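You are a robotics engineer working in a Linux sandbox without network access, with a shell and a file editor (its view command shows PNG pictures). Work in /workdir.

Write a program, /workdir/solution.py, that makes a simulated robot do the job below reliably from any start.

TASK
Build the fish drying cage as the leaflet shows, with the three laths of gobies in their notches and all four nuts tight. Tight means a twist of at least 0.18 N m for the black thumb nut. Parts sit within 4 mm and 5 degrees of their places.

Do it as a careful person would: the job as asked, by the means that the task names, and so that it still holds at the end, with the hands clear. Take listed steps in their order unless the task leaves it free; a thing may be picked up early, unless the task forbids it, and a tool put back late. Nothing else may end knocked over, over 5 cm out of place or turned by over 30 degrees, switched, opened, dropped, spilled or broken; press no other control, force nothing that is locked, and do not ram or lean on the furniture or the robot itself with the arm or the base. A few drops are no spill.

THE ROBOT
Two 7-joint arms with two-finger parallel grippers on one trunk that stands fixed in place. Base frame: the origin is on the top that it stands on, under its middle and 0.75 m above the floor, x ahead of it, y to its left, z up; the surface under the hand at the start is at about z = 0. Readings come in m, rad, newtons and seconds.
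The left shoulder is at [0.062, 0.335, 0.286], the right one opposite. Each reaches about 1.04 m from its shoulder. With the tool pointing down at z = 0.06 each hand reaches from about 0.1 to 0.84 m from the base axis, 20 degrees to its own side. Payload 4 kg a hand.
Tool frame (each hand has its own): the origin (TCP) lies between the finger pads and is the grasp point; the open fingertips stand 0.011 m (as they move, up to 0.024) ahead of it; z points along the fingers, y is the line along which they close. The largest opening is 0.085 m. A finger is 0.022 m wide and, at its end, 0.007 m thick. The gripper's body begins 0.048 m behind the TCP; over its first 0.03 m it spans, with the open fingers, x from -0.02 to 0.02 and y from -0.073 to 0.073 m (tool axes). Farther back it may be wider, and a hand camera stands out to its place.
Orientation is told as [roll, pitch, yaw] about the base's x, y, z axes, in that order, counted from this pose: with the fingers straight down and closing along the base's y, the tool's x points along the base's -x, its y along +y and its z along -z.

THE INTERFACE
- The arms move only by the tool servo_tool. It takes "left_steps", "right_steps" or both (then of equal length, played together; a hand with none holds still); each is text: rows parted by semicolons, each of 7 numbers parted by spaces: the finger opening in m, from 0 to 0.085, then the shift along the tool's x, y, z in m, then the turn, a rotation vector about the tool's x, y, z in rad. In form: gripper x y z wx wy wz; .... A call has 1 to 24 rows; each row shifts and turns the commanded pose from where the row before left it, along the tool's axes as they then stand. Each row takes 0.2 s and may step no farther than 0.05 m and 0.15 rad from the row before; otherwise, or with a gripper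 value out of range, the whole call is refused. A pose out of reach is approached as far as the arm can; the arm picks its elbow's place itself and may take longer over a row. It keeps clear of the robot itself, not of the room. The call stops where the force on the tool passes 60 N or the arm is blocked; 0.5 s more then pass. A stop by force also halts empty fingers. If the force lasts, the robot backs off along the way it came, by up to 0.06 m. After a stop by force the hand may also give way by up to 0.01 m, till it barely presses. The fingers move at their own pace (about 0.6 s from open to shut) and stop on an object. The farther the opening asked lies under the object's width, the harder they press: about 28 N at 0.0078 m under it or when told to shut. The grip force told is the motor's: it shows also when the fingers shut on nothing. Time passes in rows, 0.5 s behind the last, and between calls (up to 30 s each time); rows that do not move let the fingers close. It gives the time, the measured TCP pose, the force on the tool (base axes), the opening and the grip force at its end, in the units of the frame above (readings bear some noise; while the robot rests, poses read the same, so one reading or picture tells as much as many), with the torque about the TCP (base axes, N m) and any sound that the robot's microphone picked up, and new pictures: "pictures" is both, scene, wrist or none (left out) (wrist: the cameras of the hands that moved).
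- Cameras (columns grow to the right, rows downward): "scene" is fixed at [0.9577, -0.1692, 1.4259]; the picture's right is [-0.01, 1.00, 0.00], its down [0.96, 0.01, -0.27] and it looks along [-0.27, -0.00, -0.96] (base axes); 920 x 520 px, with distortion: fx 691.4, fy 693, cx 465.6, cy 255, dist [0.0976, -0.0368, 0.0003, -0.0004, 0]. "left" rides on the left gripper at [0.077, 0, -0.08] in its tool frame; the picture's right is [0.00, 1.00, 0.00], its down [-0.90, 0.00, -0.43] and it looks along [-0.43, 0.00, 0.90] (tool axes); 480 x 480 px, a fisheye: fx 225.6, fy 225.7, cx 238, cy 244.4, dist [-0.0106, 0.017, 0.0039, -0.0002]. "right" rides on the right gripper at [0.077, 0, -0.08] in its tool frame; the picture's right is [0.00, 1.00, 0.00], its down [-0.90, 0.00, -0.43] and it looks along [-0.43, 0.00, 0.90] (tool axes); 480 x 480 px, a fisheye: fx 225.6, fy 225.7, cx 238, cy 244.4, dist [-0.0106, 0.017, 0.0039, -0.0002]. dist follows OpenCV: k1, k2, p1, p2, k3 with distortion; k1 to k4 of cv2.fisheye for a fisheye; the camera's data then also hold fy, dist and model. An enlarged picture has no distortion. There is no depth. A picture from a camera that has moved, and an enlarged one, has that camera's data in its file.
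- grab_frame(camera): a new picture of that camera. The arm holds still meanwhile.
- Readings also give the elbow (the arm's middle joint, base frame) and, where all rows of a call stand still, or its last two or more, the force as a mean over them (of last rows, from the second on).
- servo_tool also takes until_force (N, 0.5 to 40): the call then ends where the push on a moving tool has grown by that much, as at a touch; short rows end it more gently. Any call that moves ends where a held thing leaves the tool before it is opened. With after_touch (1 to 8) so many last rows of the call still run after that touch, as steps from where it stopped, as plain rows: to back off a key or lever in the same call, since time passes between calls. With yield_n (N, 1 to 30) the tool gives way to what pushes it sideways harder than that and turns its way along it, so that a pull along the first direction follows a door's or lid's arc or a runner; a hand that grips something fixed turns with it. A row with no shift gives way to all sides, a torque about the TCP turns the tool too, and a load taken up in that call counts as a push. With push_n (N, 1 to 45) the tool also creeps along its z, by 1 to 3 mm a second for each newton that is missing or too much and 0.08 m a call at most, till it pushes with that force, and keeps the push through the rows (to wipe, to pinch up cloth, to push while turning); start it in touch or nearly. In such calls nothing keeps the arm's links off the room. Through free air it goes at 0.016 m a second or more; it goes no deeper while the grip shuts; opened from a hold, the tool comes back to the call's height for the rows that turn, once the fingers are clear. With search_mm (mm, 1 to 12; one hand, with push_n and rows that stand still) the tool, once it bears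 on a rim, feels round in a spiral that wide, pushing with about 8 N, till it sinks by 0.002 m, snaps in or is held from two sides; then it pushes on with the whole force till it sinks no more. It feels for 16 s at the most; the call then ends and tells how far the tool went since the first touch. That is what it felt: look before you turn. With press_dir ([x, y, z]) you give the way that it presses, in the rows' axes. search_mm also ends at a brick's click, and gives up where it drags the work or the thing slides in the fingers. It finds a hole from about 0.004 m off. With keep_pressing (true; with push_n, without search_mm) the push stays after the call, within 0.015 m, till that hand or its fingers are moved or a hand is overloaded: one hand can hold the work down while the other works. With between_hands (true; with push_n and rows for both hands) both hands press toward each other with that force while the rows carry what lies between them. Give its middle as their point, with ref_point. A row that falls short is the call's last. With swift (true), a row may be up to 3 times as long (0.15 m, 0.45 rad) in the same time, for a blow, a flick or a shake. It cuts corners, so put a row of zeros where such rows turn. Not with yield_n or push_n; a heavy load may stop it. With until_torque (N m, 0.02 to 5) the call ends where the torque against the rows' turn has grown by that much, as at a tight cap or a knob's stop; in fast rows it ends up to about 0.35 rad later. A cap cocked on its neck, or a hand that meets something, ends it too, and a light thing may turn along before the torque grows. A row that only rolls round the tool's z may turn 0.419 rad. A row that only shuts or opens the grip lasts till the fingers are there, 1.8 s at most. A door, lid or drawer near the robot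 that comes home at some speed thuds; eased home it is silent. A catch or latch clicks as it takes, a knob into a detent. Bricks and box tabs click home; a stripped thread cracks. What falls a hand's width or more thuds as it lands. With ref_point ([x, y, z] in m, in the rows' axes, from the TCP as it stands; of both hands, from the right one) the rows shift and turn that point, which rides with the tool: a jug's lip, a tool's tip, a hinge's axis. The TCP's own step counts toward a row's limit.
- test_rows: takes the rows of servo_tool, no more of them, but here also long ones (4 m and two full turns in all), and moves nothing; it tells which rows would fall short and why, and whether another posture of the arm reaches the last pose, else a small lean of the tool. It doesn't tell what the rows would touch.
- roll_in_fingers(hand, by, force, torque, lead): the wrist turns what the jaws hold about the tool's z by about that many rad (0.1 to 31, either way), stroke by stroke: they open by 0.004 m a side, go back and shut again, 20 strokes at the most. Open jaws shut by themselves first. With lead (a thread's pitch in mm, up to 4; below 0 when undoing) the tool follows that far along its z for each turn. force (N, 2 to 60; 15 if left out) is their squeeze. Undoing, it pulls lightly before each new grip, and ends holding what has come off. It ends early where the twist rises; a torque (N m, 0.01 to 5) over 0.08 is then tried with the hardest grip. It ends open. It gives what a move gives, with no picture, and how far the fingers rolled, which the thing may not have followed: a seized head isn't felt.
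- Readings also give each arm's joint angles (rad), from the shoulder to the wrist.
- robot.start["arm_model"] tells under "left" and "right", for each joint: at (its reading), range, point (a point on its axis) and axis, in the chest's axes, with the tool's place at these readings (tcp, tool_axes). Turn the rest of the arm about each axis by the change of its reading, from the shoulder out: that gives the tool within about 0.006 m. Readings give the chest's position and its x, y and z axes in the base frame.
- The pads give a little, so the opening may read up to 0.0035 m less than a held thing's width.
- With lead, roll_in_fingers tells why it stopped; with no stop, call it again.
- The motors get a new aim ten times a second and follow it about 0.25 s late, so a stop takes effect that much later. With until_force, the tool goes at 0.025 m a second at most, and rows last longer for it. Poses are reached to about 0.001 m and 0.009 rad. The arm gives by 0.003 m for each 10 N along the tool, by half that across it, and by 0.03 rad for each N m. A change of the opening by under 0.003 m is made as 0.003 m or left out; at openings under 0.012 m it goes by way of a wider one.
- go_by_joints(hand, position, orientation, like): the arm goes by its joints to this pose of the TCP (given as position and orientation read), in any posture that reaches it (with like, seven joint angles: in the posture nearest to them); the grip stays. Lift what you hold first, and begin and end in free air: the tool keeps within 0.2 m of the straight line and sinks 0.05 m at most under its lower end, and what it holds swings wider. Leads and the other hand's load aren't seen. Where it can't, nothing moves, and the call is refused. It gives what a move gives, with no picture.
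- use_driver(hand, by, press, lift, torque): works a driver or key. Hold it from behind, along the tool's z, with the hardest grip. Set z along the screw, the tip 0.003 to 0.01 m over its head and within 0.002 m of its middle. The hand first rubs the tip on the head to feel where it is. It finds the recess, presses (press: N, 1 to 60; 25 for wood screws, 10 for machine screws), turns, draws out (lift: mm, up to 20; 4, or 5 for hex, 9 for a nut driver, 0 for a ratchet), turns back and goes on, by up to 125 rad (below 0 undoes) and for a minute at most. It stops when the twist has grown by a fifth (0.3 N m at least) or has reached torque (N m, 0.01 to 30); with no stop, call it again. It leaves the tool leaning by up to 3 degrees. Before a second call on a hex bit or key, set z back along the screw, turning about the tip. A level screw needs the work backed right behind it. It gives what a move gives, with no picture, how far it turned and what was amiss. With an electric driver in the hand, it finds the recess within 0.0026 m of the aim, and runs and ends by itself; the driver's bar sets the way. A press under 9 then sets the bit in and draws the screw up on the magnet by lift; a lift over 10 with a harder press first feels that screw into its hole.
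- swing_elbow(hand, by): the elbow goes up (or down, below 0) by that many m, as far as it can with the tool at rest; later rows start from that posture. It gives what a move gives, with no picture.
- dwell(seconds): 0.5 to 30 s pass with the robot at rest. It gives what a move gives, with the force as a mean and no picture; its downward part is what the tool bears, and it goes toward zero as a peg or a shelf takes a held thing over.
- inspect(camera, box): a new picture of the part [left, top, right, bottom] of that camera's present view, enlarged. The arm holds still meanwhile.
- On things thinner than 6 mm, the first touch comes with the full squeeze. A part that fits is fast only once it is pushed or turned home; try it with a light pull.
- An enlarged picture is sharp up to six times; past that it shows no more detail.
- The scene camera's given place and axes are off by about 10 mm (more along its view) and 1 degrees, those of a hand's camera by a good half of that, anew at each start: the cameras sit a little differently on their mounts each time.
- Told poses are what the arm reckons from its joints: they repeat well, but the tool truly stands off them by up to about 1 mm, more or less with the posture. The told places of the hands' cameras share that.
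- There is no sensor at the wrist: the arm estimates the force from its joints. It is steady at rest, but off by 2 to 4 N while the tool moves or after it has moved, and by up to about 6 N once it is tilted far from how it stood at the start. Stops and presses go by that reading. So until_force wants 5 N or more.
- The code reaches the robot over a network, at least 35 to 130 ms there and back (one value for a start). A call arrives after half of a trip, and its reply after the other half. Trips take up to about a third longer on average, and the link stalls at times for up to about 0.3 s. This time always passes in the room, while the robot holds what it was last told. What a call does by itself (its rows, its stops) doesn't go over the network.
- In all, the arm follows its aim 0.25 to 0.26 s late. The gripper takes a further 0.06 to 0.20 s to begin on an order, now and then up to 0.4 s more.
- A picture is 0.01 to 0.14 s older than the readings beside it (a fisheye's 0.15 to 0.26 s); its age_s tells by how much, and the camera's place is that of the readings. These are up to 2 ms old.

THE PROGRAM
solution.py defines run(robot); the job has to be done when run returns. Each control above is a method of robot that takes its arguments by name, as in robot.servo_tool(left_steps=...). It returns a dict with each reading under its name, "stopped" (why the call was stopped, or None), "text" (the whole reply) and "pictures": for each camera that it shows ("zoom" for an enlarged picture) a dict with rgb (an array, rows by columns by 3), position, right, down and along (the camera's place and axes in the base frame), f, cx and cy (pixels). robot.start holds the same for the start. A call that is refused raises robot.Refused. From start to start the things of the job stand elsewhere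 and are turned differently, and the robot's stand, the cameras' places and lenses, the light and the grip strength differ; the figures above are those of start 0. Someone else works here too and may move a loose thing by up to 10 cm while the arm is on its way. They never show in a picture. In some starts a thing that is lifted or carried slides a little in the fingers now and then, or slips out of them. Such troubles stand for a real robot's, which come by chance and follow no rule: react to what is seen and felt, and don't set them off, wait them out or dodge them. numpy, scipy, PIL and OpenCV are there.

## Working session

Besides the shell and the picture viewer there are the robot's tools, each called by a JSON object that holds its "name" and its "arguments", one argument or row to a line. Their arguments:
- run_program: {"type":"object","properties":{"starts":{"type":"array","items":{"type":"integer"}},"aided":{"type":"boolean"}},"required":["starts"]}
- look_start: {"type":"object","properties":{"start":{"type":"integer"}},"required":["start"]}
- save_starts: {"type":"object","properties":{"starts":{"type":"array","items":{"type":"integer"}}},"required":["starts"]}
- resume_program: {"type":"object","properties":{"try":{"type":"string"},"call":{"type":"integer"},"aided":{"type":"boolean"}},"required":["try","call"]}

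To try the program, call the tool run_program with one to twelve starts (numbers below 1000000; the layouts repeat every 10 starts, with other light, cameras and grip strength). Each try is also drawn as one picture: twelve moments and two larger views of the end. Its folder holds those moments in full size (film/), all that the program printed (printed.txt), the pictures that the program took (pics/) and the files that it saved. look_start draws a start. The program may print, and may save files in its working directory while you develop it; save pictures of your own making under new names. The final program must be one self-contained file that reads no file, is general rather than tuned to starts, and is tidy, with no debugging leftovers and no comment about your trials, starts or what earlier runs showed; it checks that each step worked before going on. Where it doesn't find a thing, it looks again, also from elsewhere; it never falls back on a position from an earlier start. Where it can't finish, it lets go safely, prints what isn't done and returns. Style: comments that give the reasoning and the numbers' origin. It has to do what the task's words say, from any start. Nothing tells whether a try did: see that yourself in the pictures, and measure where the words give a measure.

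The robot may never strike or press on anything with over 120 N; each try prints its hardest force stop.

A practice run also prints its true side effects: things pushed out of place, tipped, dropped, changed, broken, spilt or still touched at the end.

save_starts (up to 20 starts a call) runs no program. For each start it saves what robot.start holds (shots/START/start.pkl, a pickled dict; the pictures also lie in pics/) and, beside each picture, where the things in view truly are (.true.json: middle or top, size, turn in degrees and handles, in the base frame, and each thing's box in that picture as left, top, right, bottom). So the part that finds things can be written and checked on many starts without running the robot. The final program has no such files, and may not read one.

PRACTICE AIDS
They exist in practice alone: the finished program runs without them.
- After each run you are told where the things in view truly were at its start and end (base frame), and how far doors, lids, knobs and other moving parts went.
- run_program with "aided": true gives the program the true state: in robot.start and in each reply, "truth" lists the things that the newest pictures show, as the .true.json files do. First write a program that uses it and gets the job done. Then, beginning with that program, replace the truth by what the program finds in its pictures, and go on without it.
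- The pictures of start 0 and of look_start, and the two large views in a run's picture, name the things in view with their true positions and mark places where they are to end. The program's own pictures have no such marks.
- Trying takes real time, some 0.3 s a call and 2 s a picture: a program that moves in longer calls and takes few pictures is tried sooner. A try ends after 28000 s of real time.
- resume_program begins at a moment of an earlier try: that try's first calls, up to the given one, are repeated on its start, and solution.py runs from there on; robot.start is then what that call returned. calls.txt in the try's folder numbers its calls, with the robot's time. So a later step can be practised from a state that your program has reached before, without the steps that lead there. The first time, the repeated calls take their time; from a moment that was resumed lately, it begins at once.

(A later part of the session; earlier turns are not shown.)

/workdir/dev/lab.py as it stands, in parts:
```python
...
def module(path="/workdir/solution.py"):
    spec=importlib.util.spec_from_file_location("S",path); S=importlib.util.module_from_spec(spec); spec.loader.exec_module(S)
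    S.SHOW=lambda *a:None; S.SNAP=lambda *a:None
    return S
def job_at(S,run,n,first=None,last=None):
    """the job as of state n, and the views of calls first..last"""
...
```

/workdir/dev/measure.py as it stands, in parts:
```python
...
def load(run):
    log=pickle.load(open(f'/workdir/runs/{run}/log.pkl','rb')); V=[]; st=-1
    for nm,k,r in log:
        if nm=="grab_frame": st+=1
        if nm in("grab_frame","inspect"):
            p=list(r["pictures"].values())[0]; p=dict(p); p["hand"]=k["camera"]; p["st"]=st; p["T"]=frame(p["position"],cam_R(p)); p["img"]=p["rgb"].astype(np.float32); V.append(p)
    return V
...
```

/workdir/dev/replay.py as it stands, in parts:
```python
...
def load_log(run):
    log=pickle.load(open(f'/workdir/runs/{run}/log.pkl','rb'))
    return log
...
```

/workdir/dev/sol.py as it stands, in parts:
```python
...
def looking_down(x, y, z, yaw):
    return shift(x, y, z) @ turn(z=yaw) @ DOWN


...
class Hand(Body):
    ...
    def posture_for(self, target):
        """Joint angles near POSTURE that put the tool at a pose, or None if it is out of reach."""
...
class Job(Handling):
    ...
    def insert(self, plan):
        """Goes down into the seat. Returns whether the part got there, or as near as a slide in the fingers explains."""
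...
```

```bash
cd /workdir; cat src/80_job.py; cat dev/hook.py dev/exp_job.py
```

```text
# ---------------------------------------------------------------- the job

# Where a part is tried, in turn, if it does not go in (mm). The fits catch from about 1 mm off, so the
# aim is tried twice and then on two rings round it.
SEARCH = [(0, 0)] * 2 + [(r * np.cos(a), r * np.sin(a)) for r, count in ((1.2, 5), (2.3, 9))
                         for a in 4 * PI * np.arange(count) / count]
TIGHT = 0.3  # N m; the task asks for 0.18, and the wrist's twist is only an estimate
# How far a seated part may be measured off (mm and mrad). The task allows 4 mm and 87 mrad; a part that
# rests on a rim is at least 4.5 mm high or 60 mrad aslant.
LEEWAY = np.array([3.5, 3.5, 3.8, 35, 35, 150]) * MM
SQUARE = np.radians(2.5)  # a post that is turned by more is put straight; that is half of what the task allows
PATIENCE = 6  # setbacks in a row before giving up


class Job(Handling):
    def __init__(self, robot):
        super().__init__(robot)
        self.steps = leaflet()

    def seats(self, kind=None):
        return [seat for step in self.steps for seat in step if kind in (None, seat.kind)]

    def cage(self):
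        return [self.bench.base] + [seat.plan.part for seat in self.seats() if seat.plan]

    # ---- fitting

    def seat_pose(self, plan):
        """Where the part has to go, as the two posts or panels that take it really stand within their play."""
        seat, nominal = plan.seat, self.bench.base.pose @ plan.seat.nominal
        if seat.kind in ("post", "roof", "nut"):
            return nominal @ plan.variant
        mouths = []
        for support in sorted(self.seats("long panel" if seat.kind == "lath" else "post"),
                              key=lambda other: np.linalg.norm(other.nominal[:2, 3] - seat.nominal[:2, 3]))[:2]:
            along = apply(inverse(seat.nominal), support.nominal[:3, 3])[0]
            # A groove's middle is 9 mm from its post's axis.
            along -= 0 if seat.kind == "lath" else np.sign(along) * 9 * MM
            found = inverse(nominal) @ support.plan.part.place() @ inverse(support.nominal @ support.plan.variant) @ seat.nominal
            mouths.append((along, *(apply(found, (along, 0, seat.entry))[:2] - (along, 0))))
        (a, xa, ya), (b, xb, yb) = mouths
        return nominal @ shift((xa + xb) / 2, (ya + yb) / 2) @ turn(z=(ya - yb) / (a - b)) @ plan.variant

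    def measure_base(self, views, lift=0.0):
        """The base is loose, and each arm reckons its place a little differently."""
        before = self.bench.base.pose
        if self.bench.locate_cage(views, self.cage(), 3, lift) < 0.5:
            self.bench.base.pose = before
            raise Trouble("the base is not where it was")

    def height_left(self, plan):
        return plan.part.place()[2, 3] - self.seat_pose(plan)[2, 3]

    def lower(self, plan, height, **options):
        """Straight down till the part is this high over its seat. Returns whether it touched something first."""
        return self.rig.move(plan.hand, raised(plan.hand.aim, height - self.height_left(plan)), **options)

    def insert(self, plan):
        """Goes down into the seat. Returns whether the part got there, or as near as a slide in the fingers explains."""
        entry = plan.seat.entry
        # 6 N is the gentlest stop that the arm's force estimate allows. A nut meets its thread 6 mm down the rod.
        touched = self.lower(plan, entry - 8 * MM, stride=0.002, rest=2, until_force=6)
        note(self.rig.count(), "   peck", touched, untwist(inverse(raised(self.seat_pose(plan), entry)) @ plan.part.place()) * 1e3, plan.hand.force)  # DEBUG
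        if plan.part.kind == "nut":
            self.measure_hold(plan.hand, self.observe(plan.hand, plan.part))
            return self.height_left(plan) < entry - 3.5 * MM
        # The arm strays by a millimetre on a long way down, which would twist the posts; so it goes in stages.
        for height in np.arange(entry - 40 * MM, 15 * MM, -40 * MM):
            touched = touched or self.lower(plan, height, rest=2, until_force=10)
            if not touched:
                self.align(plan.hand, plan.part, raised(self.seat_pose(plan), self.height_left(plan)), within=0.9)
        touched = touched or self.lower(plan, -2.5 * MM, stride=0.003, until_force=6)
        note("   home", touched, untwist(inverse(self.seat_pose(plan)) @ plan.part.place()) * 1e3, plan.hand.force)  # DEBUG
        return self.height_left(plan) < 8 * MM

    def level(self, plan, over):
        """A panel that caught at one end has pivoted, unseen from edge on; set on both posts' tops, it turns back."""
        aside = frame(over[:3, 3] + 7 * MM * over[:3, 1], over[:3, :3])
        self.rig.move(plan.hand, aside)
        self.lower(plan, plan.seat.entry - 3 * MM, stride=0.002, until_force=12)
        note("   levelled at", self.height_left(plan) * 1e3)  # DEBUG
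        self.rig.move(plan.hand, aside, over, rest=2)

    def put(self, plan):
        rig, hand, part, seat = self.rig, plan.hand, plan.part, plan.seat
        rig.park(rig.other(hand))
        # The first look is from high enough to see the seat past the part; the second from just over it.
        target = hand.load.tool_for(self.seat_pose(plan))
        rig.travel(hand, hand.within_reach(raised(target, seat.entry + 45 * MM)), target[2, 3] - self.seat_pose(plan)[2, 3] + self.bench.clearance(part))
        views = self.observe(hand, part)
        SHOW(self, views, self.bench.parts, "far")  # DEBUG
        share = self.measure_hold(hand, views)
        note(rig.count(), "far share %.2f" % share, untwist(hand.load.pose) * 1e3, hand.force)  # DEBUG
        self.measure_base(views)
        gap = seat.entry + 9 * MM
        rig.move(hand, hand.load.tool_for(raised(self.seat_pose(plan), gap)), stride=0.01, rest=2, until_force=10)
        views += self.observe(hand, part)
        SHOW(self, views[-1:], self.bench.parts, "hover")  # DEBUG
        self.measure_base(views)
        for x, y in SEARCH:
            self.align(hand, part, shift(x * MM, y * MM, gap) @ self.seat_pose(plan))
            over = hand.aim
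            if self.insert(plan):
                break
            rig.move(hand, over, stride=0.02, rest=2)
            if "panel" in part.kind:
                self.level(plan, over)
            self.measure_hold(hand, self.observe(hand, part))
        else:
            raise Trouble(f"the {part.kind} does not go in")
        hand.load, seat.plan = None, plan
        part.parent, part.pose = self.bench.base, inverse(self.bench.base.pose) @ self.seat_pose(plan)
        if part.kind == "nut":
            self.screw(plan)
        rig.set_grip(hand, plan.grasp.opening)
        rig.move(hand, raised(hand.aim, 0.05), stride=0.03)

    def screw(self, plan):
        """The M6 rods' pitch is 1 mm, and a nut has some 6 turns to go; one call makes two to three."""
        for _ in range(5):
            reply = self.rig.call("roll_in_fingers", hand=plan.hand.name, by=31, torque=TIGHT, lead=1.0)
            note("   roll", plan.hand.pose[:3, 3] * 1e3, plan.hand.force)  # DEBUG
            plan.hand.aim = plan.hand.pose
            if reply["stopped"]:
                break
        plan.tight = "torque asked for" in (reply["stopped"] or "")

    # ---- checking

    def inspect(self, seat):
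        """Measures a part in the cage from two places and returns how far it is off (in the seat's axes).

        A part that does not sit is booked as loose again, so that it will be taken and put in anew.
        """
        rig, bench, plan = self.rig, self.bench, seat.plan
        hand, part, seated = plan.hand, plan.part, seat.nominal @ plan.variant
        rig.park(rig.other(hand))
        over = bench.base.pose @ seated @ plan.grasp.pose
        over[2, 3] = max(over[2, 3] + 0.06, EMPTY_CLEARANCE)
        # From the second place the camera looks down on the part's middle and past one of its faces.
        back = min((frame(np.r_[apply(over, (-0.08, y, 0))[:2], over[2, 3]], over[:3, :3]) for y in (0.04, -0.04)),
                   key=lambda T: np.linalg.norm(T[:2, 3] - hand.shoulder[:2]))
        views = []
        for station in (over, back):
            rig.travel(hand, hand.within_reach(station))
            views += self.observe(hand, part)
        self.measure_base(views, lift=0.3)
        spans = {"post": (2.5, 2.5, 8, 0, 0, 120), "nut": (1.5, 1.5, 14, 0, 0, 0), "roof": (1.5, 1.5, 9, 80, 60, 0),
                 "lath": (2.5, 2.5, 9, 0, 80, 30)}.get(part.kind, (1.5, 1.5, 9, 0, 0, 0))
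        freedom = np.array({"post": (1, 1, 0.7, 3, 3, 50), "nut": (1, 1, 3, 1, 1, 0)}.get(part.kind, (1.5, 1.5, 1, 8, 8, 15)))
        share = refit(views, part, part, spans, freedom, bench.bodies(), 0.04)
        off = untwist(inverse(seated) @ part.pose)
        note(rig.count(), "   placed", part.kind, "share %.2f" % share, off * 1e3)  # DEBUG
        SHOW(self, views, bench.parts, "placed")  # DEBUG
        if share < SURE - 0.1:
            seat.plan = None
            part.lose()
            raise Trouble(f"the {part.kind} is not in its place")
        if (np.abs(off) < LEEWAY).all():
            # Its height is now known better than it is seen, and will tell the base's in later pictures.
            part.pose = seated @ twist(off * (1, 1, 0, 1, 1, 1))
            fit(views, [part], {part: freedom * (1, 1, 0, 1, 1, 1)}, bench.bodies(), (0.7, 0.5, 0.3))
        elif part.kind == "nut":
            plan.tight = False  # it has caught the thread and must not be pulled
        else:
            seat.plan, part.strayed = None, True
            part.attach(None)
            raise Trouble(f"the {part.kind} does not sit")
        plan.seen = True
        return off

    def regrip(self, plan, grasp):
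        """Shuts the fingers on a part in the cage."""
        hand, part = plan.hand, plan.part
        hand.grip = grasp.opening
        self.rig.travel(hand, raised(part.place() @ grasp.pose, 0.05))
        self.measure_base(self.observe(hand, part))
        problem = self.close_on(hand, part, grasp, part.place() @ grasp.pose)
        if problem:
            raise Trouble(problem)

    def release(self, hand, grasp):
        self.rig.set_grip(hand, grasp.opening)
        self.rig.move(hand, raised(hand.aim, 0.05), stride=0.03)

    def square(self, seat):
        """A panel that brushes a groove's wall turns the post; it is taken by two corners and turned back."""
        plan, hand, post = seat.plan, seat.plan.hand, seat.plan.part
        yaw = self.inspect(seat)[5]
        plan.tries += 1
        plan.final = abs(yaw) < SQUARE or plan.tries > 3 and abs(yaw) < 2 * SQUARE
        if plan.final:
            return
        # The corners beside the grooves are 33.6 mm apart; 5 mm outward, the pads clear the panels.
        grasps = [Grasp(shift(-3.5 * MM, -3.5 * MM, (POST_HEIGHT - 12) * MM) @ turn(z=a) @ DOWN, 33.6) for a in (PI / 4, -3 * PI / 4)]
        grasp = min(grasps, key=lambda grasp: strain(hand, post.place() @ grasp.pose))
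        self.regrip(plan, grasp)
        axis = shift(*post.place()[:3, 3])
        self.rig.move(hand, axis @ turn(z=-yaw) @ inverse(axis) @ hand.aim, rest=2)
        post.pose = post.pose @ turn(z=-yaw)
        self.release(hand, grasp)

    def tighten(self, seat):
        """Once all four nuts are on, each is tried again: the later ones may have drawn the roof down."""
        plan = seat.plan
        plan.tries += 1
        self.rig.park(self.rig.other(plan.hand))
        self.regrip(plan, plan.grasp)
        self.screw(plan)
        self.release(plan.hand, plan.grasp)
        self.inspect(seat)
        plan.final = plan.tight
        if not plan.tight:
            raise Trouble("a nut does not come tight")

    # ---- the order of work

    def fill(self, seats):
        """Brings a part to one of these seats."""
        kind = seats[0].kind
        loose = [part for part in self.bench.of_kind(kind) if part not in self.cage()]
        legs, plan = self.planner.choose(loose, seats)
        if plan is None:
            for part in loose:
                if part.parent is None:
                    part.lose()
            raise Trouble(f"no hand can bring a {kind} to its place" if loose else f"a {kind} is not to be seen")
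        note("plan", [(hand.name, untwist(grasp.pose) * (1e3, 1e3, 1e3, 57.3, 57.3, 57.3), grasp.width * 1e3) for hand, grasp in legs] if legs[1:] else "")  # DEBUG
        if not legs[0][0].load:
            self.pick(legs[0][0], plan.part, legs[0][1])
        for (giver, _), (taker, grasp) in zip(legs, legs[1:]):
            self.hand_over(giver, taker, grasp)
        self.put(plan)

    def next_task(self):
        """What is to be done next, as a method and its arguments; None when the cage is finished."""
        if not self.bench.base:
            return (self.bench.survey,)
        for seat in self.seats():
            if seat.plan and not seat.plan.seen:
                return self.inspect, seat
        for seats in self.steps:
            empty = [seat for seat in seats if not seat.plan]
            if empty and seats[0].kind == "roof":  # the last moment at which the posts can be got at
                for seat in self.seats("post"):
                    if not seat.plan.final:
                        return self.square, seat
            if empty:
                return self.fill, empty
        unsure = [seat for seat in self.seats("nut") if not seat.plan.final]
        return (self.tighten, min(unsure, key=lambda seat: seat.plan.tries)) if unsure else None

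    def rise(self):
        for hand in self.rig.hands:
            self.rig.move(hand, hand.within_reach(raised(hand.aim, max(LOOKOUT + 0.07 * bool(hand.load) - hand.aim[2, 3], 0))))

    def recover(self, setbacks):
        """After a setback nothing is taken for granted: lost parts are sought, and the cage is checked."""
        self.rise()
        for hand in self.rig.hands:
            if hand.load and setbacks % 3 == 0:  # a new grasp may do better
                self.set_down(hand)
        if not self.bench.base:
            return
        for part in self.bench.kit:
            if part.lost:
                self.bench.search(part)
        views = self.bench.find_cage(self.cage())
        for seat in self.seats("lath"):  # they lie loose in their notches
            if seat.plan and not still_there(views, seat.plan.part, self.bench.bodies()):
                seat.plan.part.lose()
                seat.plan = None

    def build(self):
        setbacks = 0
        for _ in range(120):  # 16 parts and their checks make about 45 tasks
            try:
                if setbacks:
                    self.recover(setbacks)
                task = self.next_task()
                if task is None:
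                    return
                SNAP(self, task)  # DEBUG
                task[0](*task[1:])
                setbacks = 0
            except Trouble as trouble:
                print("Setback:", trouble)
                note("SETBACK", self.rig.count(), trouble)  # DEBUG
                setbacks += 1
                if setbacks > PATIENCE:
                    return

    def finish(self):
        """Lets go of whatever is still held, clears the hands and tells what is left undone."""
        try:
            self.rise()
            for hand in self.rig.hands:
                if hand.load:
                    self.set_down(hand)
                self.rig.park(hand)
        except Trouble as trouble:
            print("Setback:", trouble)
        undone = [f"a {seat.kind} is missing" for seat in self.seats() if not (seat.plan and seat.plan.seen)]
        undone += ["a nut is not known to be tight" for seat in self.seats("nut") if seat.plan and not seat.plan.final]
        print("Not done: " + "; ".join(undone) if undone else "The cage is built and all four nuts are tight.")


def run(robot):
    job = Job(robot)
    job.build()
    job.finish()
def SHOW(*a): pass  # DEBUG
def SNAP(*a): pass  # DEBUG


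# ======================= development hook (not part of the final program)
import pickle as _pickle, time as _time, traceback as _tb
class _Logged:
    def __init__(s, robot):
        s._r = robot; s.start = robot.start; s.Refused = robot.Refused; s.log = [("start", {}, s._strip(robot.start))]; s.t0=_time.time(); s.spent={}; s.first=s.log[0][2]; s.offset=0; s.t=0
    def _strip(s, r):
        r = dict(r)
        if r.get("pictures"):
            r["pictures"] = {c: dict(p, rgb=cv2.imencode(".png", np.asarray(p["rgb"]))[1]) for c, p in r["pictures"].items()}
        return r
    def __getattr__(s, name):
        f = getattr(s._r, name)
        def g(**k):
            t=_time.time()
            try: r = f(**k)
            except s.Refused as e:
                s.log.append((name, k, {"refused": str(e)})); print("REFUSED", name, e); raise
            s.spent[name]=s.spent.get(name,0)+_time.time()-t
            s.log.append((name, k, s._strip(r))); s.t=r.get('t',s.t)
            if r.get("stopped") or name in ("roll_in_fingers",) or "search_mm" in k or "sound" in r["text"].lower():
                note("   call", len(s.log)-1, name, "STOP", str(r.get("stopped")).replace("the force on the tool changed by as much as was asked; the commanded pose now lies on the row's line, as far along as the tool got","touch"), "|", " / ".join(l for l in r["text"].split("\n") if not l.startswith(("left_","right_","chest","left joints","right joints","stopped in")))[:400])
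            return r
        return g
def _wrap(fn):
    def run(robot):
        L = _Logged(robot)
        try: fn(L)
        except Exception: note(_tb.format_exc()); print(_tb.format_exc().strip().split('\n')[-1][:200])
        finally:
            import os; note("cwd", os.getcwd())
            _pickle.dump(L.log, open("log.pkl", "wb")); open("notes.txt", "w").write("\n".join(NOTES)+"\n")
            print("real s", round(_time.time()-L.t0), "cpu", round(_time.process_time()), {k:round(v) for k,v in L.spent.items()}, "calls", len(L.log))
    return run
def _draw(view, bodies, blockers, up=1.25):
    im = cv2.resize(view.rgb.astype(np.uint8), None, fx=up, fy=up, interpolation=cv2.INTER_CUBIC)
    for c in contours([view], bodies, blockers):
        off, st = c.nearest_edges(0.3e-3); ok = (np.abs(off) < np.maximum(1, 0.5e-3 * c.scale)) & (st > FAINT)
        for u, cr, o in zip(c.pixels, c.crease, ok):
            cv2.circle(im, tuple(int(a) for a in np.round(((u + .5) * up - .5) * 16)), 13, ((0, 255, 0) if not cr else (0, 200, 255)) if o else (255, 0, 0), -1, cv2.LINE_AA, 4)
    return im
def SHOW(job, views, bodies, label):
    im = np.hstack([_draw(v, bodies, job.bench.bodies()) for v in views[:6]])
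    cv2.imwrite("v%04d_%s.jpg" % (int(job.rig.count()[1:]), label), im[..., ::-1], [cv2.IMWRITE_JPEG_QUALITY, 88])
def SNAP(job, task=None):
    if not job.bench.base: return
    parts = job.bench.kit; L = job.rig.robot; H = job.rig.hands
    def pl(p): return (H.index(p.hand), parts.index(p.part), top_grasps(p.part.kind).index(p.grasp), p.variant, (p.seen, p.tight, p.final, p.tries))
    st = dict(start=L.first, bench={k: v for k, v in job.bench.__dict__.items() if isinstance(v, (float, np.ndarray))}, hands=[(h.camera.pose, h.aim, h.grip) for h in H],
              parts=[(p.kind, p.place(), p.lost, p.strayed) for p in parts], holders=[(h.pose, h.shape.boxes) for h in job.bench.holders],
              loads=[h.load and (parts.index(h.load.part), all_grasps(h.load.part.kind).index(h.load.grasp), h.load.pose, h.load.home) for h in H],
              seats=[[pl(s.plan) if s.plan else None for s in step] for step in job.steps])
    n = len(L.log) - 1 + L.offset
    _pickle.dump(st, open("state%04d.pkl" % n, "wb")); note("== state", n, "t", job.rig.robot.t, task[0].__name__ if task else "")
def _load(job, st):
    H = job.rig.hands
    for h, (c, a, g) in zip(H, st["hands"]): h.camera.pose, h.aim, h.grip = c, a, g
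    b = job.bench; b.__dict__.update(st["bench"]); b.kit = [Part(v[0], v[1]) for v in st["parts"]]; b.holders = []
    for p, v in zip(b.kit, st["parts"]):
        if v[2:]: p.lost, p.strayed = v[2:]
    b.base = b.of_kind("base")[0]
    for T, boxes in st["holders"]:
        sh = Shape(); sh.boxes = list(boxes / MM); b.holders.append(Body("holder", T, shape=sh.finish()))
    for h, v in zip(H, st.get("loads", ())):
        if v:
            p = b.kit[v[0]]; h.load = Hold(h, p, all_grasps(p.kind)[v[1]]); h.load.pose, h.load.home = v[2:]
    for step, S in zip(job.steps, st["seats"]):
        for s, v in zip(step, S):
            if v:
                p = b.kit[v[1]]
                if isinstance(v[2], dict): g = min(top_grasps(p.kind), key=lambda g: np.abs(g.pose - v[2]["pose"]).sum()); flags = (True, False, False, 0)
                else: g, flags = top_grasps(p.kind)[v[2]], v[4]
                s.plan = q = Plan(H[v[0]], p, g, s, v[3]); p.attach(b.base); q.seen, q.tight, q.final, q.tries = flags
def _start():
    import os, re
    return int(re.search(r"start(\d+)", os.getcwd()).group(1))
def _drop(job, hand, poses, row):
    """Follows the poses and lets go in mid-move at the given row, as a slip would."""
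    rig, hold = job.rig, hand.load
    row = min(row, len(poses) - 1); poses = (poses + poses[-1:] * 2)[:row + 2]
    text = hand.steps(poses[:row]); hand.grip = hold.grasp.opening + 0.01; text += "; " + hand.steps(poses[row:])
    r = rig.call("servo_tool", **{hand.name + "_steps": text})
    if r["stopped"]: hand.aim = hand.pose
    hand.load = None; hold.part.lose(); rig.call("dwell", seconds=1.5)
    note("DROP", rig.count(), hold.part.kind, "row", row, "at", hold.part.pose[:3, 3] * 1e3)
def _resume(robot, run, n):
    st = _pickle.load(open("/workdir/runs/%s/state%04d.pkl" % (run, n), "rb"))
    robot.first = st["start"]; robot.offset = n
    robot.start = dict(st["start"], pictures={c: dict(p, rgb=cv2.imdecode(p["rgb"], 1)) for c, p in st["start"]["pictures"].items()})
    job = Job(robot); job.rig.call("dwell", seconds=0.5); _load(job, st)
    return job
run=_wrap(run)
```

```bash
cd /workdir; ls runs | tail -12; for d in runs/016*; do echo $d; grep -h -i -B3 "refus\|no way" $d/notes.txt | cut -c1-260 | head -14; done 2>/dev/null | head -90; cat dev/exp_drop.py dev/lab.py dev/drops.py
```

```text
016_start40
016_start41
016_start42
016_start43
016_start44
016_start45
016_start46
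016_start48
016_start49
016_start50
016_start51
016_start52
runs/016_start40
   opening 5.9 43.3 [-2.9  1.   2.1]
#99    held share 1.00 [-0.1  0.   0.5  0.  -2.4  0. ] -> [ 0.2 -0.1  0.6 -1.3 -2.9  1.6]
RELAY long panel [ 0.  0. -5.  0.  0.  0.] 0.006
RELAY FAILED go_by_joints was refused: it found no way there; nothing moved
runs/016_start41
runs/016_start42
runs/016_start43
runs/016_start44
   opening 8.0 35.2 [-1.1  0.   0.1]
#101    held share 0.98 [ 0.1  0.  -0.3  0.   2.1  0. ] -> [-0.3  0.  -0.3  0.7  2.2  1.4]
RELAY lath [-73.   0.   1.   0.  90.   0.] 0.008
RELAY FAILED go_by_joints was refused: it found no way there; nothing moved
runs/016_start45
runs/016_start46
   opening 6.0 25.1 [-1.5  0.7  1.7]
#99    held share 0.91 [ 0.   0.   0.6  0.  -4.7  0. ] -> [ 0.3 -0.1  0.6 -0.9 -5.1 -0.8]
RELAY long panel [ 0.  0. -5.  0.  0.  0.] 0.006
RELAY FAILED go_by_joints was refused: it found no way there; nothing moved
--
           ~~~~~~~~~~~~^^
Refused: it found no way there; nothing moved
--
    reply = self.call("go_by_joints", hand=hand.name, position=pose[:3, 3].tolist(), orientation=orientation.tolist(),
                      like=(POSTURE if like is None else like).tolist())
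  File "solution.py", line 840, in call
runs/016_start48
runs/016_start49
runs/016_start50
   opening 8.0 28.5 [-0.2 -1.   3.5]
#99    held share 0.99 [0.5 0.  0.2 0.  4.7 0. ] -> [ 0.6 -0.1  0.2  0.   4.7  2.6]
RELAY lath [-73.   0.   1.   0.  90.   0.] 0.008
RELAY FAILED go_by_joints was refused: it found no way there; nothing moved
runs/016_start51
runs/016_start52
   opening 6.0 37.6 [0.6 0.9 1.2]
#99    held share 1.00 [-0.2  0.   0.8  0.  -3.1  0. ] -> [ 0.2 -0.2  0.8 -0.8 -3.4  1.1]
RELAY long panel [ 0.  0. -5.  0.  0.  0.] 0.006
RELAY FAILED go_by_joints was refused: it found no way there; nothing moved
def _exp(robot):
    n = _start(); rng = np.random.default_rng(n)
    job = Job(robot); rig, bench = job.rig, job.bench
    bench.survey(); SNAP(job)
    kinds = ["post", "nut", "lath", "short panel", "long panel", "nut"]
    used = []
    def fetch(kind):
        parts = [p for p in bench.of_kind(kind) if p not in used]
        if kind == "post": parts = sorted(parts, key=lambda p: p.pose[1, 3] * (1 if n % 4 < 2 else -1))[:1]
        plan = job.planner.direct(parts, [job.seats(kind)[rng.integers(len(job.seats(kind)))]])
        used.append(plan.part); job.pick(plan.hand, plan.part, plan.grasp); return plan
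    def relay():
        try:
            plan = fetch(kinds[n % 6]); a, b = plan.hand, rig.other(plan.hand); home = a.load.home
            for g in sorted(all_grasps(plan.part.kind), key=lambda g: g.cost):
                if meeting(a, plan.grasp, b, g) is not None and meeting(b, g, a, plan.grasp) is not None: break
            note("RELAY", plan.part.kind, untwist(g.pose) * (1e3, 1e3, 1e3, 57.3, 57.3, 57.3), g.width)
            job.hand_over(a, b, g); job.hand_over(b, a, plan.grasp)
            note("RELAY DONE"); print("relay ok", plan.part.kind)
            a.load.home = home; job.set_down(a); plan.part.lost = False; used.remove(plan.part)
        except Trouble as t:
            print("relay", t); note("RELAY FAILED", t)
            job.rise()
            for h in rig.hands:
                if h.load: job.set_down(h)
    order = (["relay", "post", "post"] if n % 6 == 0 else ["post", "post", "relay"]) + list(rng.permutation(["nut", "lath", "short panel", "long panel"])) + (["roof"] if n % 2 else [])
    for kind in order:
        if kind == 'relay':
            try: relay()
            except AttributeError: print('relay no plan')
            continue
        try:
            plan = fetch(str(kind)); hand, part = plan.hand, plan.part
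            seat = bench.base.pose @ plan.seat.nominal @ plan.variant; target = hand.load.tool_for(seat)
            height = target[2, 3] - seat[2, 3] + bench.clearance(part); end = hand.within_reach(raised(target, plan.seat.entry + 45 * MM))
            poses = hand.poses_along([hand.within_reach(raised(T, max(height - T[2, 3], 0))) for T in (hand.aim, end)] + [end], 0.045)
            _drop(job, hand, poses[:22], int(rng.integers(1, 11)))
            job.rise(); SNAP(job)
            centre = apply(part.pose, part.shape.middle); centre[2] = 0.03
            bench.look_round(centre, 0.12, 0.28, 0.16); note("LOOKED", rig.count())
            for h in rig.hands: rig.park(h)
            rig.call("grab_frame", camera="scene")
        except Trouble as t:
            print(kind, t); note("FAILED", kind, t); job.rise()
        except AttributeError as t:
            print(kind, "no plan")
    # out of reach: where is the commanded pose afterwards?
    h = rig.hands[0]; rig.travel(h, looking_down(0.7, 0.4, 0.35, PI)); 
    try: rig.move(h, looking_down(1.1, 0.4, 0.35, PI), rest=2)
    except Trouble as t: note("far:", t)
    note("far", h.pose[:3, 3], h.aim[:3, 3], robot.log[-1][2]["text"][:300])
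    rig.move(h, shift(-0.2) @ h.aim, rest=3); note("back", h.pose[:3, 3] * 1e3, h.aim[:3, 3] * 1e3)
run = _wrap(_exp)
"""dev: load the current sources, a state and the views of a run"""
import sys; sys.path.insert(0,'/workdir/dev')
from replay import *
import importlib.util, os
def module(path="/workdir/solution.py"):
    spec=importlib.util.spec_from_file_location("S",path); S=importlib.util.module_from_spec(spec); spec.loader.exec_module(S)
    S.SHOW=lambda *a:None; S.SNAP=lambda *a:None
    return S
def job_at(S,run,n,first=None,last=None):
    """the job as of state n, and the views of calls first..last"""
    rp=Replay(run); job=S.Job(rp); S._load(job,pickle.load(open(f'/workdir/runs/{run}/state{n:04d}.pkl','rb')))
    V={}; rig=job.rig
    if first:
        rp.i=first-3
        for name,k,r in rp.log[first-2:last+1]:
            if "refused" in r: rp.i+=1; continue
            r=rig.call(name,**k)
            if name in("grab_frame","inspect") and k["camera"]!="scene" and rp.i>=first:
                V[rp.i]=rig.view(rig.hands[k["camera"]=="right"],list(r["pictures"].values())[0])
    return job,V
from lab import *
import re
def drops(prefix='016'):
    out=[]
    for run in sorted(os.listdir('/workdir/runs')):
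        if not run.startswith(prefix): continue
        L=open(f'/workdir/runs/{run}/notes.txt').read().split('\n')
        for i,l in enumerate(L):
            if l.startswith('DROP'):
                try:
                    st=[m for m in L[i:i+4] if m.startswith('== state')][0]; lk=[m for m in L[i:i+5] if m.startswith('LOOKED')][0]
                except IndexError: continue
                kind=re.match(r'DROP #\d+ (.*) row',l).group(1)
                at=np.array([float(x) for x in re.findall(r'-?[\d.]+',l.split(' at ')[1])])*1e-3
                out.append(dict(run=run,kind=kind,state=int(st.split()[2]),last=int(lk.split('#')[1]),at=at))
    return out
if __name__=="__main__":
    D=drops(); print(len(D))
    for kind in ("post","short panel","long panel","lath","nut","roof"):
        ims=[]
        for j,d in enumerate(D):
            if d['kind']!=kind: continue
            log=load_log(d['run']); z=[unpack(r)['pictures']['zoom']['rgb'] for n,k,r in log[d['state']:d['last']+1] if n=='inspect']
            im=cv2.resize(z[0][...,:3],(380,380),interpolation=cv2.INTER_AREA); cv2.putText(im,f"{j} {d['run'][-2:]} {kind} {z[0].shape[0]}",(4,16),0,.5,(255,0,255),1); ims.append(im)
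        print(kind,len(ims))
        sheet(ims[:24],f"/tmp/d_{kind.replace(' ','')}.png",6 if len(ims)>12 else 4)
```

```bash
cd /workdir; cat > /tmp/q1.py <<'E'
import sys; sys.path.insert(0,'/workdir/dev')
from lab import *
np.set_printoptions(precision=2,suppress=True,linewidth=200)
for run in ['016_start40','016_start44','016_start46','016_start41','016_start42','016_start43']:
    log=load_log(run); print(run)
    last=None
    for i,(n,k,r) in enumerate(log):
        if n=='go_by_joints' and i>20:
            h=k['hand']; o='left' if h=='right' else 'right'
            print(' ',i,h,'REF' if 'refused' in r else 'ok ',np.array(last[h+'_position']),np.array(last[h+'_joint angles']),'->',np.array(k['position']),np.array(k['like']),'other',np.array(last[o+'_position']), None if 'refused' in r else round(r['t']-last['t'],1))
        if 'left_position' in r: last=r
E
python3 /tmp/q1.py; python3 - <<'E'
import pickle
s=pickle.load(open('/workdir/shots/0/start.pkl','rb')) if __import__('os').path.exists('/workdir/shots/0/start.pkl') else None
print(s['arm_model']['left']['range'] if s else None)
E
```

```text
016_start40
  102 left ok  [0.42 0.58 0.33] [-0.43  0.3   0.25  1.42 -0.07  1.42  0.68] -> [0.5  0.21 0.45] [-0.59  0.59 -0.29  1.64 -1.23  1.76 -0.92] other [ 0.5  -0.28  0.45] 5.4
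  103 right REF [ 0.5  -0.28  0.45] [ 0.48  0.37  0.66  0.99 -0.23  1.85 -1.5 ] -> [ 0.5  -0.21  0.45] [-0.59  0.6  -0.29  1.64 -1.23  1.75  2.22] other [0.5  0.21 0.45] None
  106 left ok  [0.5  0.27 0.45] [-0.69  0.65 -0.29  1.54 -1.17  1.85 -0.95] -> [0.5  0.28 0.45] [ 0.11  0.33  0.01  0.99 -0.    1.81 -0.11] other [ 0.5  -0.28  0.45] 4.2
  107 right ok  [ 0.5  -0.28  0.45] [ 0.48  0.37  0.65  0.99 -0.23  1.85 -1.5 ] -> [ 0.5  -0.28  0.45] [ 0.11  0.33  0.    0.99 -0.    1.82 -0.11] other [0.5  0.28 0.45] 4.8
016_start44
  104 left ok  [0.42 0.58 0.33] [-0.42  0.31  0.27  1.42 -0.08  1.42  0.69] -> [0.5  0.17 0.47] [-0.21  0.32 -0.1   1.25 -0.75  1.66 -1.49] other [ 0.5  -0.28  0.45] 7.1
  105 right REF [ 0.5  -0.28  0.45] [ 0.14  0.34  0.05  0.99 -0.02  1.82  1.47] -> [ 0.5  -0.17  0.43] [-0.22  0.32 -0.12  1.36 -0.74  1.56 -1.42] other [0.5  0.17 0.47] None
  108 left ok  [0.5  0.21 0.51] [-0.27  0.34 -0.05  1.07 -0.78  1.83 -1.52] -> [0.5  0.28 0.45] [ 0.11  0.33  0.01  0.99 -0.    1.81 -0.11] other [ 0.5  -0.28  0.45] 4.9
  109 right ok  [ 0.5  -0.28  0.45] [ 0.14  0.34  0.05  0.99 -0.02  1.82  1.47] -> [ 0.5  -0.28  0.45] [ 0.11  0.33  0.01  0.99 -0.    1.81 -0.11] other [0.5  0.28 0.45] 5.3
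016_start46
  102 left ok  [0.42 0.58 0.33] [-0.32  0.32  0.41  1.43 -0.13  1.43  0.73] -> [0.5  0.21 0.45] [-0.49  0.58 -0.13  1.65 -1.28  1.83 -0.9 ] other [ 0.5  -0.28  0.45] 5.4
  103 right REF [ 0.5  -0.28  0.45] [-0.12  0.39 -0.43  0.94  0.16  1.87  1.33] -> [ 0.5  -0.21  0.45] [-0.39  0.57  0.02  1.65 -1.32  1.9  -0.88] other [0.5  0.21 0.45] None
  106 left ok  [0.5  0.27 0.45] [-0.7   0.65 -0.3   1.54 -1.16  1.85 -0.96] -> [0.5  0.28 0.45] [ 0.11  0.33  0.01  0.99 -0.    1.81 -0.11] other [ 0.5  -0.28  0.45] 4.1
  107 right ok  [ 0.5  -0.28  0.45] [-0.13  0.39 -0.43  0.94  0.16  1.87  1.33] -> [ 0.5  -0.28  0.45] [ 0.11  0.33  0.01  0.99 -0.    1.81 -0.11] other [0.5  0.28 0.45] 4.9
016_start41
  104 right ok  [ 0.42 -0.58  0.33] [-0.48  0.3   0.18  1.42 -0.05  1.42  0.66] -> [ 0.5  -0.16  0.45] [-0.28  0.54  0.04  1.71 -1.39  1.83 -0.87] other [0.5  0.28 0.45] 5.1
  105 left ok  [0.5  0.28 0.45] [ 0.07  0.34 -0.07  0.99  0.02  1.81  0.65] -> [0.5  0.16 0.45] [-0.5   0.56 -0.29  1.7  -1.29  1.67  0.67] other [ 0.5  -0.16  0.45] 4.5
  126 left ok  [0.5  0.14 0.45] [-0.48  0.56 -0.32  1.72 -1.31  1.63  0.67] -> [0.5  0.28 0.45] [ 0.11  0.33  0.01  0.99 -0.    1.81 -0.11] other [ 0.5  -0.14  0.45] 4.5
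  127 right ok  [ 0.5  -0.14  0.45] [-0.26  0.54  0.01  1.72 -1.4   1.79 -0.85] -> [ 0.5  -0.28  0.45] [ 0.11  0.33  0.01  0.99 -0.    1.81 -0.11] other [0.5  0.28 0.45] 6.0
  130 left ok  [0.42 0.58 0.33] [-0.47  0.3   0.2   1.42 -0.06  1.42  0.67] -> [0.5  0.16 0.45] [-0.5   0.56 -0.29  1.7  -1.29  1.67  0.67] other [ 0.5  -0.28  0.45] 4.3
  131 right ok  [ 0.5  -0.28  0.45] [ 0.09  0.34 -0.02  0.99  0.01  1.82 -0.11] -> [ 0.5  -0.16  0.45] [-0.28  0.54  0.04  1.71 -1.39  1.83 -0.87] other [0.5  0.16 0.45] 5.6
  152 right ok  [ 0.5  -0.14  0.45] [-0.26  0.53  0.01  1.73 -1.4   1.78 -0.86] -> [ 0.5  -0.28  0.45] [ 0.11  0.33  0.01  0.99 -0.    1.81 -0.11] other [0.5  0.14 0.45] 4.8
  153 left ok  [0.5  0.14 0.45] [-0.47  0.55 -0.3   1.73 -1.32  1.63  0.67] -> [0.5  0.28 0.45] [ 0.11  0.33  0.01  0.99 -0.    1.81 -0.11] other [ 0.5  -0.28  0.45] 4.5
016_start42
  36 right ok  [ 0.42 -0.58  0.33] [-0.61  0.31  0.    1.41  0.    1.42  0.61] -> [ 0.5  -0.17  0.43] [-0.21  0.32 -0.12  1.36 -0.74  1.56 -1.43] other [0.5  0.28 0.45] 6.6
  37 left ok  [0.5  0.28 0.45] [ 0.35  0.34  0.41  1.   -0.13  1.83 -1.58] -> [0.5  0.17 0.47] [-0.19  0.32 -0.1   1.26 -0.75  1.64 -1.5 ] other [ 0.5  -0.17  0.43] 2.5
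  59 left ok  [0.5  0.14 0.51] [-0.13  0.32 -0.1   1.13 -0.76  1.69 -1.63] -> [0.5  0.28 0.45] [ 0.11  0.33  0.01  0.99 -0.    1.81 -0.11] other [ 0.5  -0.14  0.43] 5.2
  60 right ok  [ 0.5  -0.14  0.43] [-0.14  0.31 -0.11  1.36 -0.74  1.52 -1.48] -> [ 0.5  -0.28  0.45] [ 0.11  0.33  0.01  0.99 -0.    1.82 -0.11] other [0.5  0.28 0.45] 5.0
  63 left ok  [0.42 0.58 0.33] [-0.5   0.3   0.16  1.42 -0.05  1.42  0.65] -> [0.5  0.17 0.47] [-0.19  0.32 -0.1   1.26 -0.75  1.64 -1.5 ] other [ 0.5  -0.28  0.45] 7.0
  64 right ok  [ 0.5  -0.28  0.45] [ 0.11  0.34 -0.01  0.99  0.    1.82 -0.12] -> [ 0.5  -0.17  0.43] [-0.21  0.32 -0.12  1.36 -0.74  1.56 -1.43] other [0.5  0.17 0.47] 4.8
  88 right ok  [ 0.5  -0.14  0.48] [-0.13  0.31 -0.1   1.24 -0.76  1.62 -1.56] -> [ 0.5  -0.28  0.45] [ 0.11  0.33  0.01  0.99 -0.    1.82 -0.11] other [0.5  0.14 0.47] 5.0
  89 left ok  [0.5  0.14 0.47] [-0.12  0.31 -0.08  1.27 -0.76  1.6  -1.54] -> [0.5  0.28 0.45] [ 0.11  0.33  0.01  0.99 -0.    1.81 -0.11] other [ 0.5  -0.28  0.45] 5.0
016_start43
[[-3.05433, 3.05433], [-2.19911, 2.19911], [-3.05433, 3.05433], [0.03491, 2.53073], [-3.05433, 3.05433], [-2.04204, 2.04204], [-3.05433, 3.05433]]
```

```bash
cd /workdir; cat > /tmp/q2.py <<'E'
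import sys; sys.path.insert(0,'/workdir/dev')
from lab import *
S=module(); np.set_printoptions(precision=2,suppress=True,linewidth=200)
job,_=job_at(S,'016_start41',int(sorted(f for f in os.listdir('/workdir/runs/016_start41') if f.startswith('state'))[0][5:9]))
h=job.rig.hands[0]
for z in (0.03,0.15,0.25,0.33,0.45):
    print(z,[ (r,None if (q:=h.posture_for(S.looking_down(h.shoulder[0]+r,h.shoulder[1],z,np.pi))) is None else (round(q[1],2),round(q[3],2))) for r in (0.2,0.25,0.3,0.35,0.4,0.6,0.65,0.7,0.75,0.8)])
log=load_log('016_start41')
for n,k,r in log[-3:]:
    print(n,repr(r.get('text'))[:900])
E
python3 /tmp/q2.py 2>&1 | sed 's/np.float64//g'
```

```text
0.03 [(0.2, None), (0.25, None), (0.3, ((0.55), (2.34))), (0.35, ((0.6), (2.19))), (0.4, ((0.65), (2.02))), (0.6, ((0.96), (1.25))), (0.65, ((1.07), (0.99))), (0.7, ((1.22), (0.64))), (0.75, None), (0.8, None)]
0.15 [(0.2, None), (0.25, ((0.12), (2.34))), (0.3, ((0.22), (2.21))), (0.35, ((0.31), (2.06))), (0.4, ((0.41), (1.91))), (0.6, ((0.81), (1.14))), (0.65, ((0.95), (0.86))), (0.7, ((1.14), (0.44))), (0.75, None), (0.8, None)]
0.25 [(0.2, ((-0.2), (2.23))), (0.25, ((-0.07), (2.13))), (0.3, ((0.05), (2.01))), (0.35, ((0.16), (1.88))), (0.4, ((0.27), (1.74))), (0.6, ((0.74), (0.94))), (0.65, ((0.91), (0.61))), (0.7, None), (0.75, None), (0.8, None)]
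0.33 [(0.2, ((-0.27), (2.01))), (0.25, ((-0.14), (1.92))), (0.3, ((-0.02), (1.81))), (0.35, ((0.09), (1.69))), (0.4, ((0.21), (1.54))), (0.6, ((0.75), (0.68))), (0.65, None), (0.7, None), (0.75, None), (0.8, None)]
0.45 [(0.2, ((-0.26), (1.62))), (0.25, ((-0.15), (1.53))), (0.3, ((-0.03), (1.43))), (0.35, ((0.09), (1.31))), (0.4, ((0.21), (1.16))), (0.6, None), (0.65, None), (0.7, None), (0.75, None), (0.8, None)]
servo_tool "t: 417.5\nleft_position: [0.6994, 0.3999, 0.3502]\nleft_orientation: [-0.007, 0.033, 3.14]\nleft_force: [-1.3, -0.5, 1.7]\nleft_mean force: [-1.18, -0.23, 2.21]\nleft_moment: [0.11, -0.05, 0.08]\nleft_opening: 0.0339\nleft_gripper_force: 0.0\nleft_joint angles: [-0.11, 1.018, -0.002, 0.047, 0.003, 2.044, 0.113]\nleft_elbow: [0.415, 0.374, 0.507]\nright_position: [0.4199, -0.5802, 0.3291]\nright_orientation: [-0.004, 0.0, -3.14]\nright_force: [-2.0, 1.7, -2.8]\nright_mean force: [-2.0, 1.75, -2.86]\nright_moment: [-0.09, -0.26, 0.0]\nright_opening: 0.0852\nright_gripper_force: 0.0\nright_joint angles: [-0.007, 0.387, 0.908, 1.436, -0.305, 1.468, 0.913]\nright_elbow: [0.2231, -0.339, 0.6742]\nleft joints allow a turn about the tool's z of: [2.793, -3.142]\nchest position: [0.0, -0.0, 0.2859]\nchest axes: [[1.0, 0.0, 0.0], [0.0, 1.0, 0.0], [0.0, 0.0, 1.0]]"
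servo_tool "t: 418.5\nleft_position: [0.7009, 0.3995, 0.3498]\nleft_orientation: [-0.007, 0.037, 3.14]\nleft_force: [-0.8, -0.2, 2.2]\nleft_moment: [0.02, 0.05, 0.01]\nleft_opening: 0.0339\nleft_gripper_force: 0.0\nleft_joint angles: [-0.11, 1.018, -0.002, 0.051, 0.003, 2.037, 0.113]\nleft_elbow: [0.415, 0.374, 0.507]\nleft hand out of reach, approached as far as the arm can: row 1 (row 1: joint 4, 6 at its end (1 is at the shoulder); short by 0.021 m and 0.0 rad)\nright_position: [0.4199, -0.5802, 0.3291]\nright_orientation: [-0.004, 0.0, -3.14]\nright_force: [-2.0, 1.7, -2.9]\nright_moment: [-0.09, -0.25, 0.0]\nright_opening: 0.0852\nright_gripper_force: 0.1\nright_joint angles: [-0.007, 0.386, 0.908, 1.436, -0.305, 1.468, 0.913]\nright_elbow: [0.2231, -0.339, 0.6742]\nleft joints allow a turn about the tool's z of: [2.793, -3.142]\nchest position: [0.0, -0.0, 0.2859]\nchest axes: [[1.0, 0.0, 0.0
servo_tool "t: 421.3\nleft_position: [0.5012, 0.3992, 0.3423]\nleft_orientation: [-0.005, 0.036, 3.14]\nleft_force: [-1.3, 0.4, 0.5]\nleft_mean force: [-1.65, 0.25, 0.67]\nleft_moment: [-0.03, 0.09, 0.04]\nleft_opening: 0.0339\nleft_gripper_force: 0.1\nleft_joint angles: [-0.182, 0.298, -0.031, 1.389, 0.01, 1.419, 0.152]\nleft_elbow: [0.18, 0.3579, 0.6879]\nright_position: [0.4199, -0.5802, 0.3291]\nright_orientation: [-0.004, 0.0, -3.14]\nright_force: [-1.9, 1.7, -2.9]\nright_mean force: [-1.97, 1.71, -2.87]\nright_moment: [-0.09, -0.25, 0.0]\nright_opening: 0.0852\nright_gripper_force: 0.0\nright_joint angles: [-0.007, 0.386, 0.908, 1.436, -0.305, 1.468, 0.913]\nright_elbow: [0.2231, -0.339, 0.6742]\nleft joints allow a turn about the tool's z of: [3.142, -4.189]\nchest position: [0.0, -0.0, 0.2859]\nchest axes: [[1.0, 0.0, 0.0], [0.0, 1.0, 0.0], [0.0, 0.0, 1.0]]"
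```

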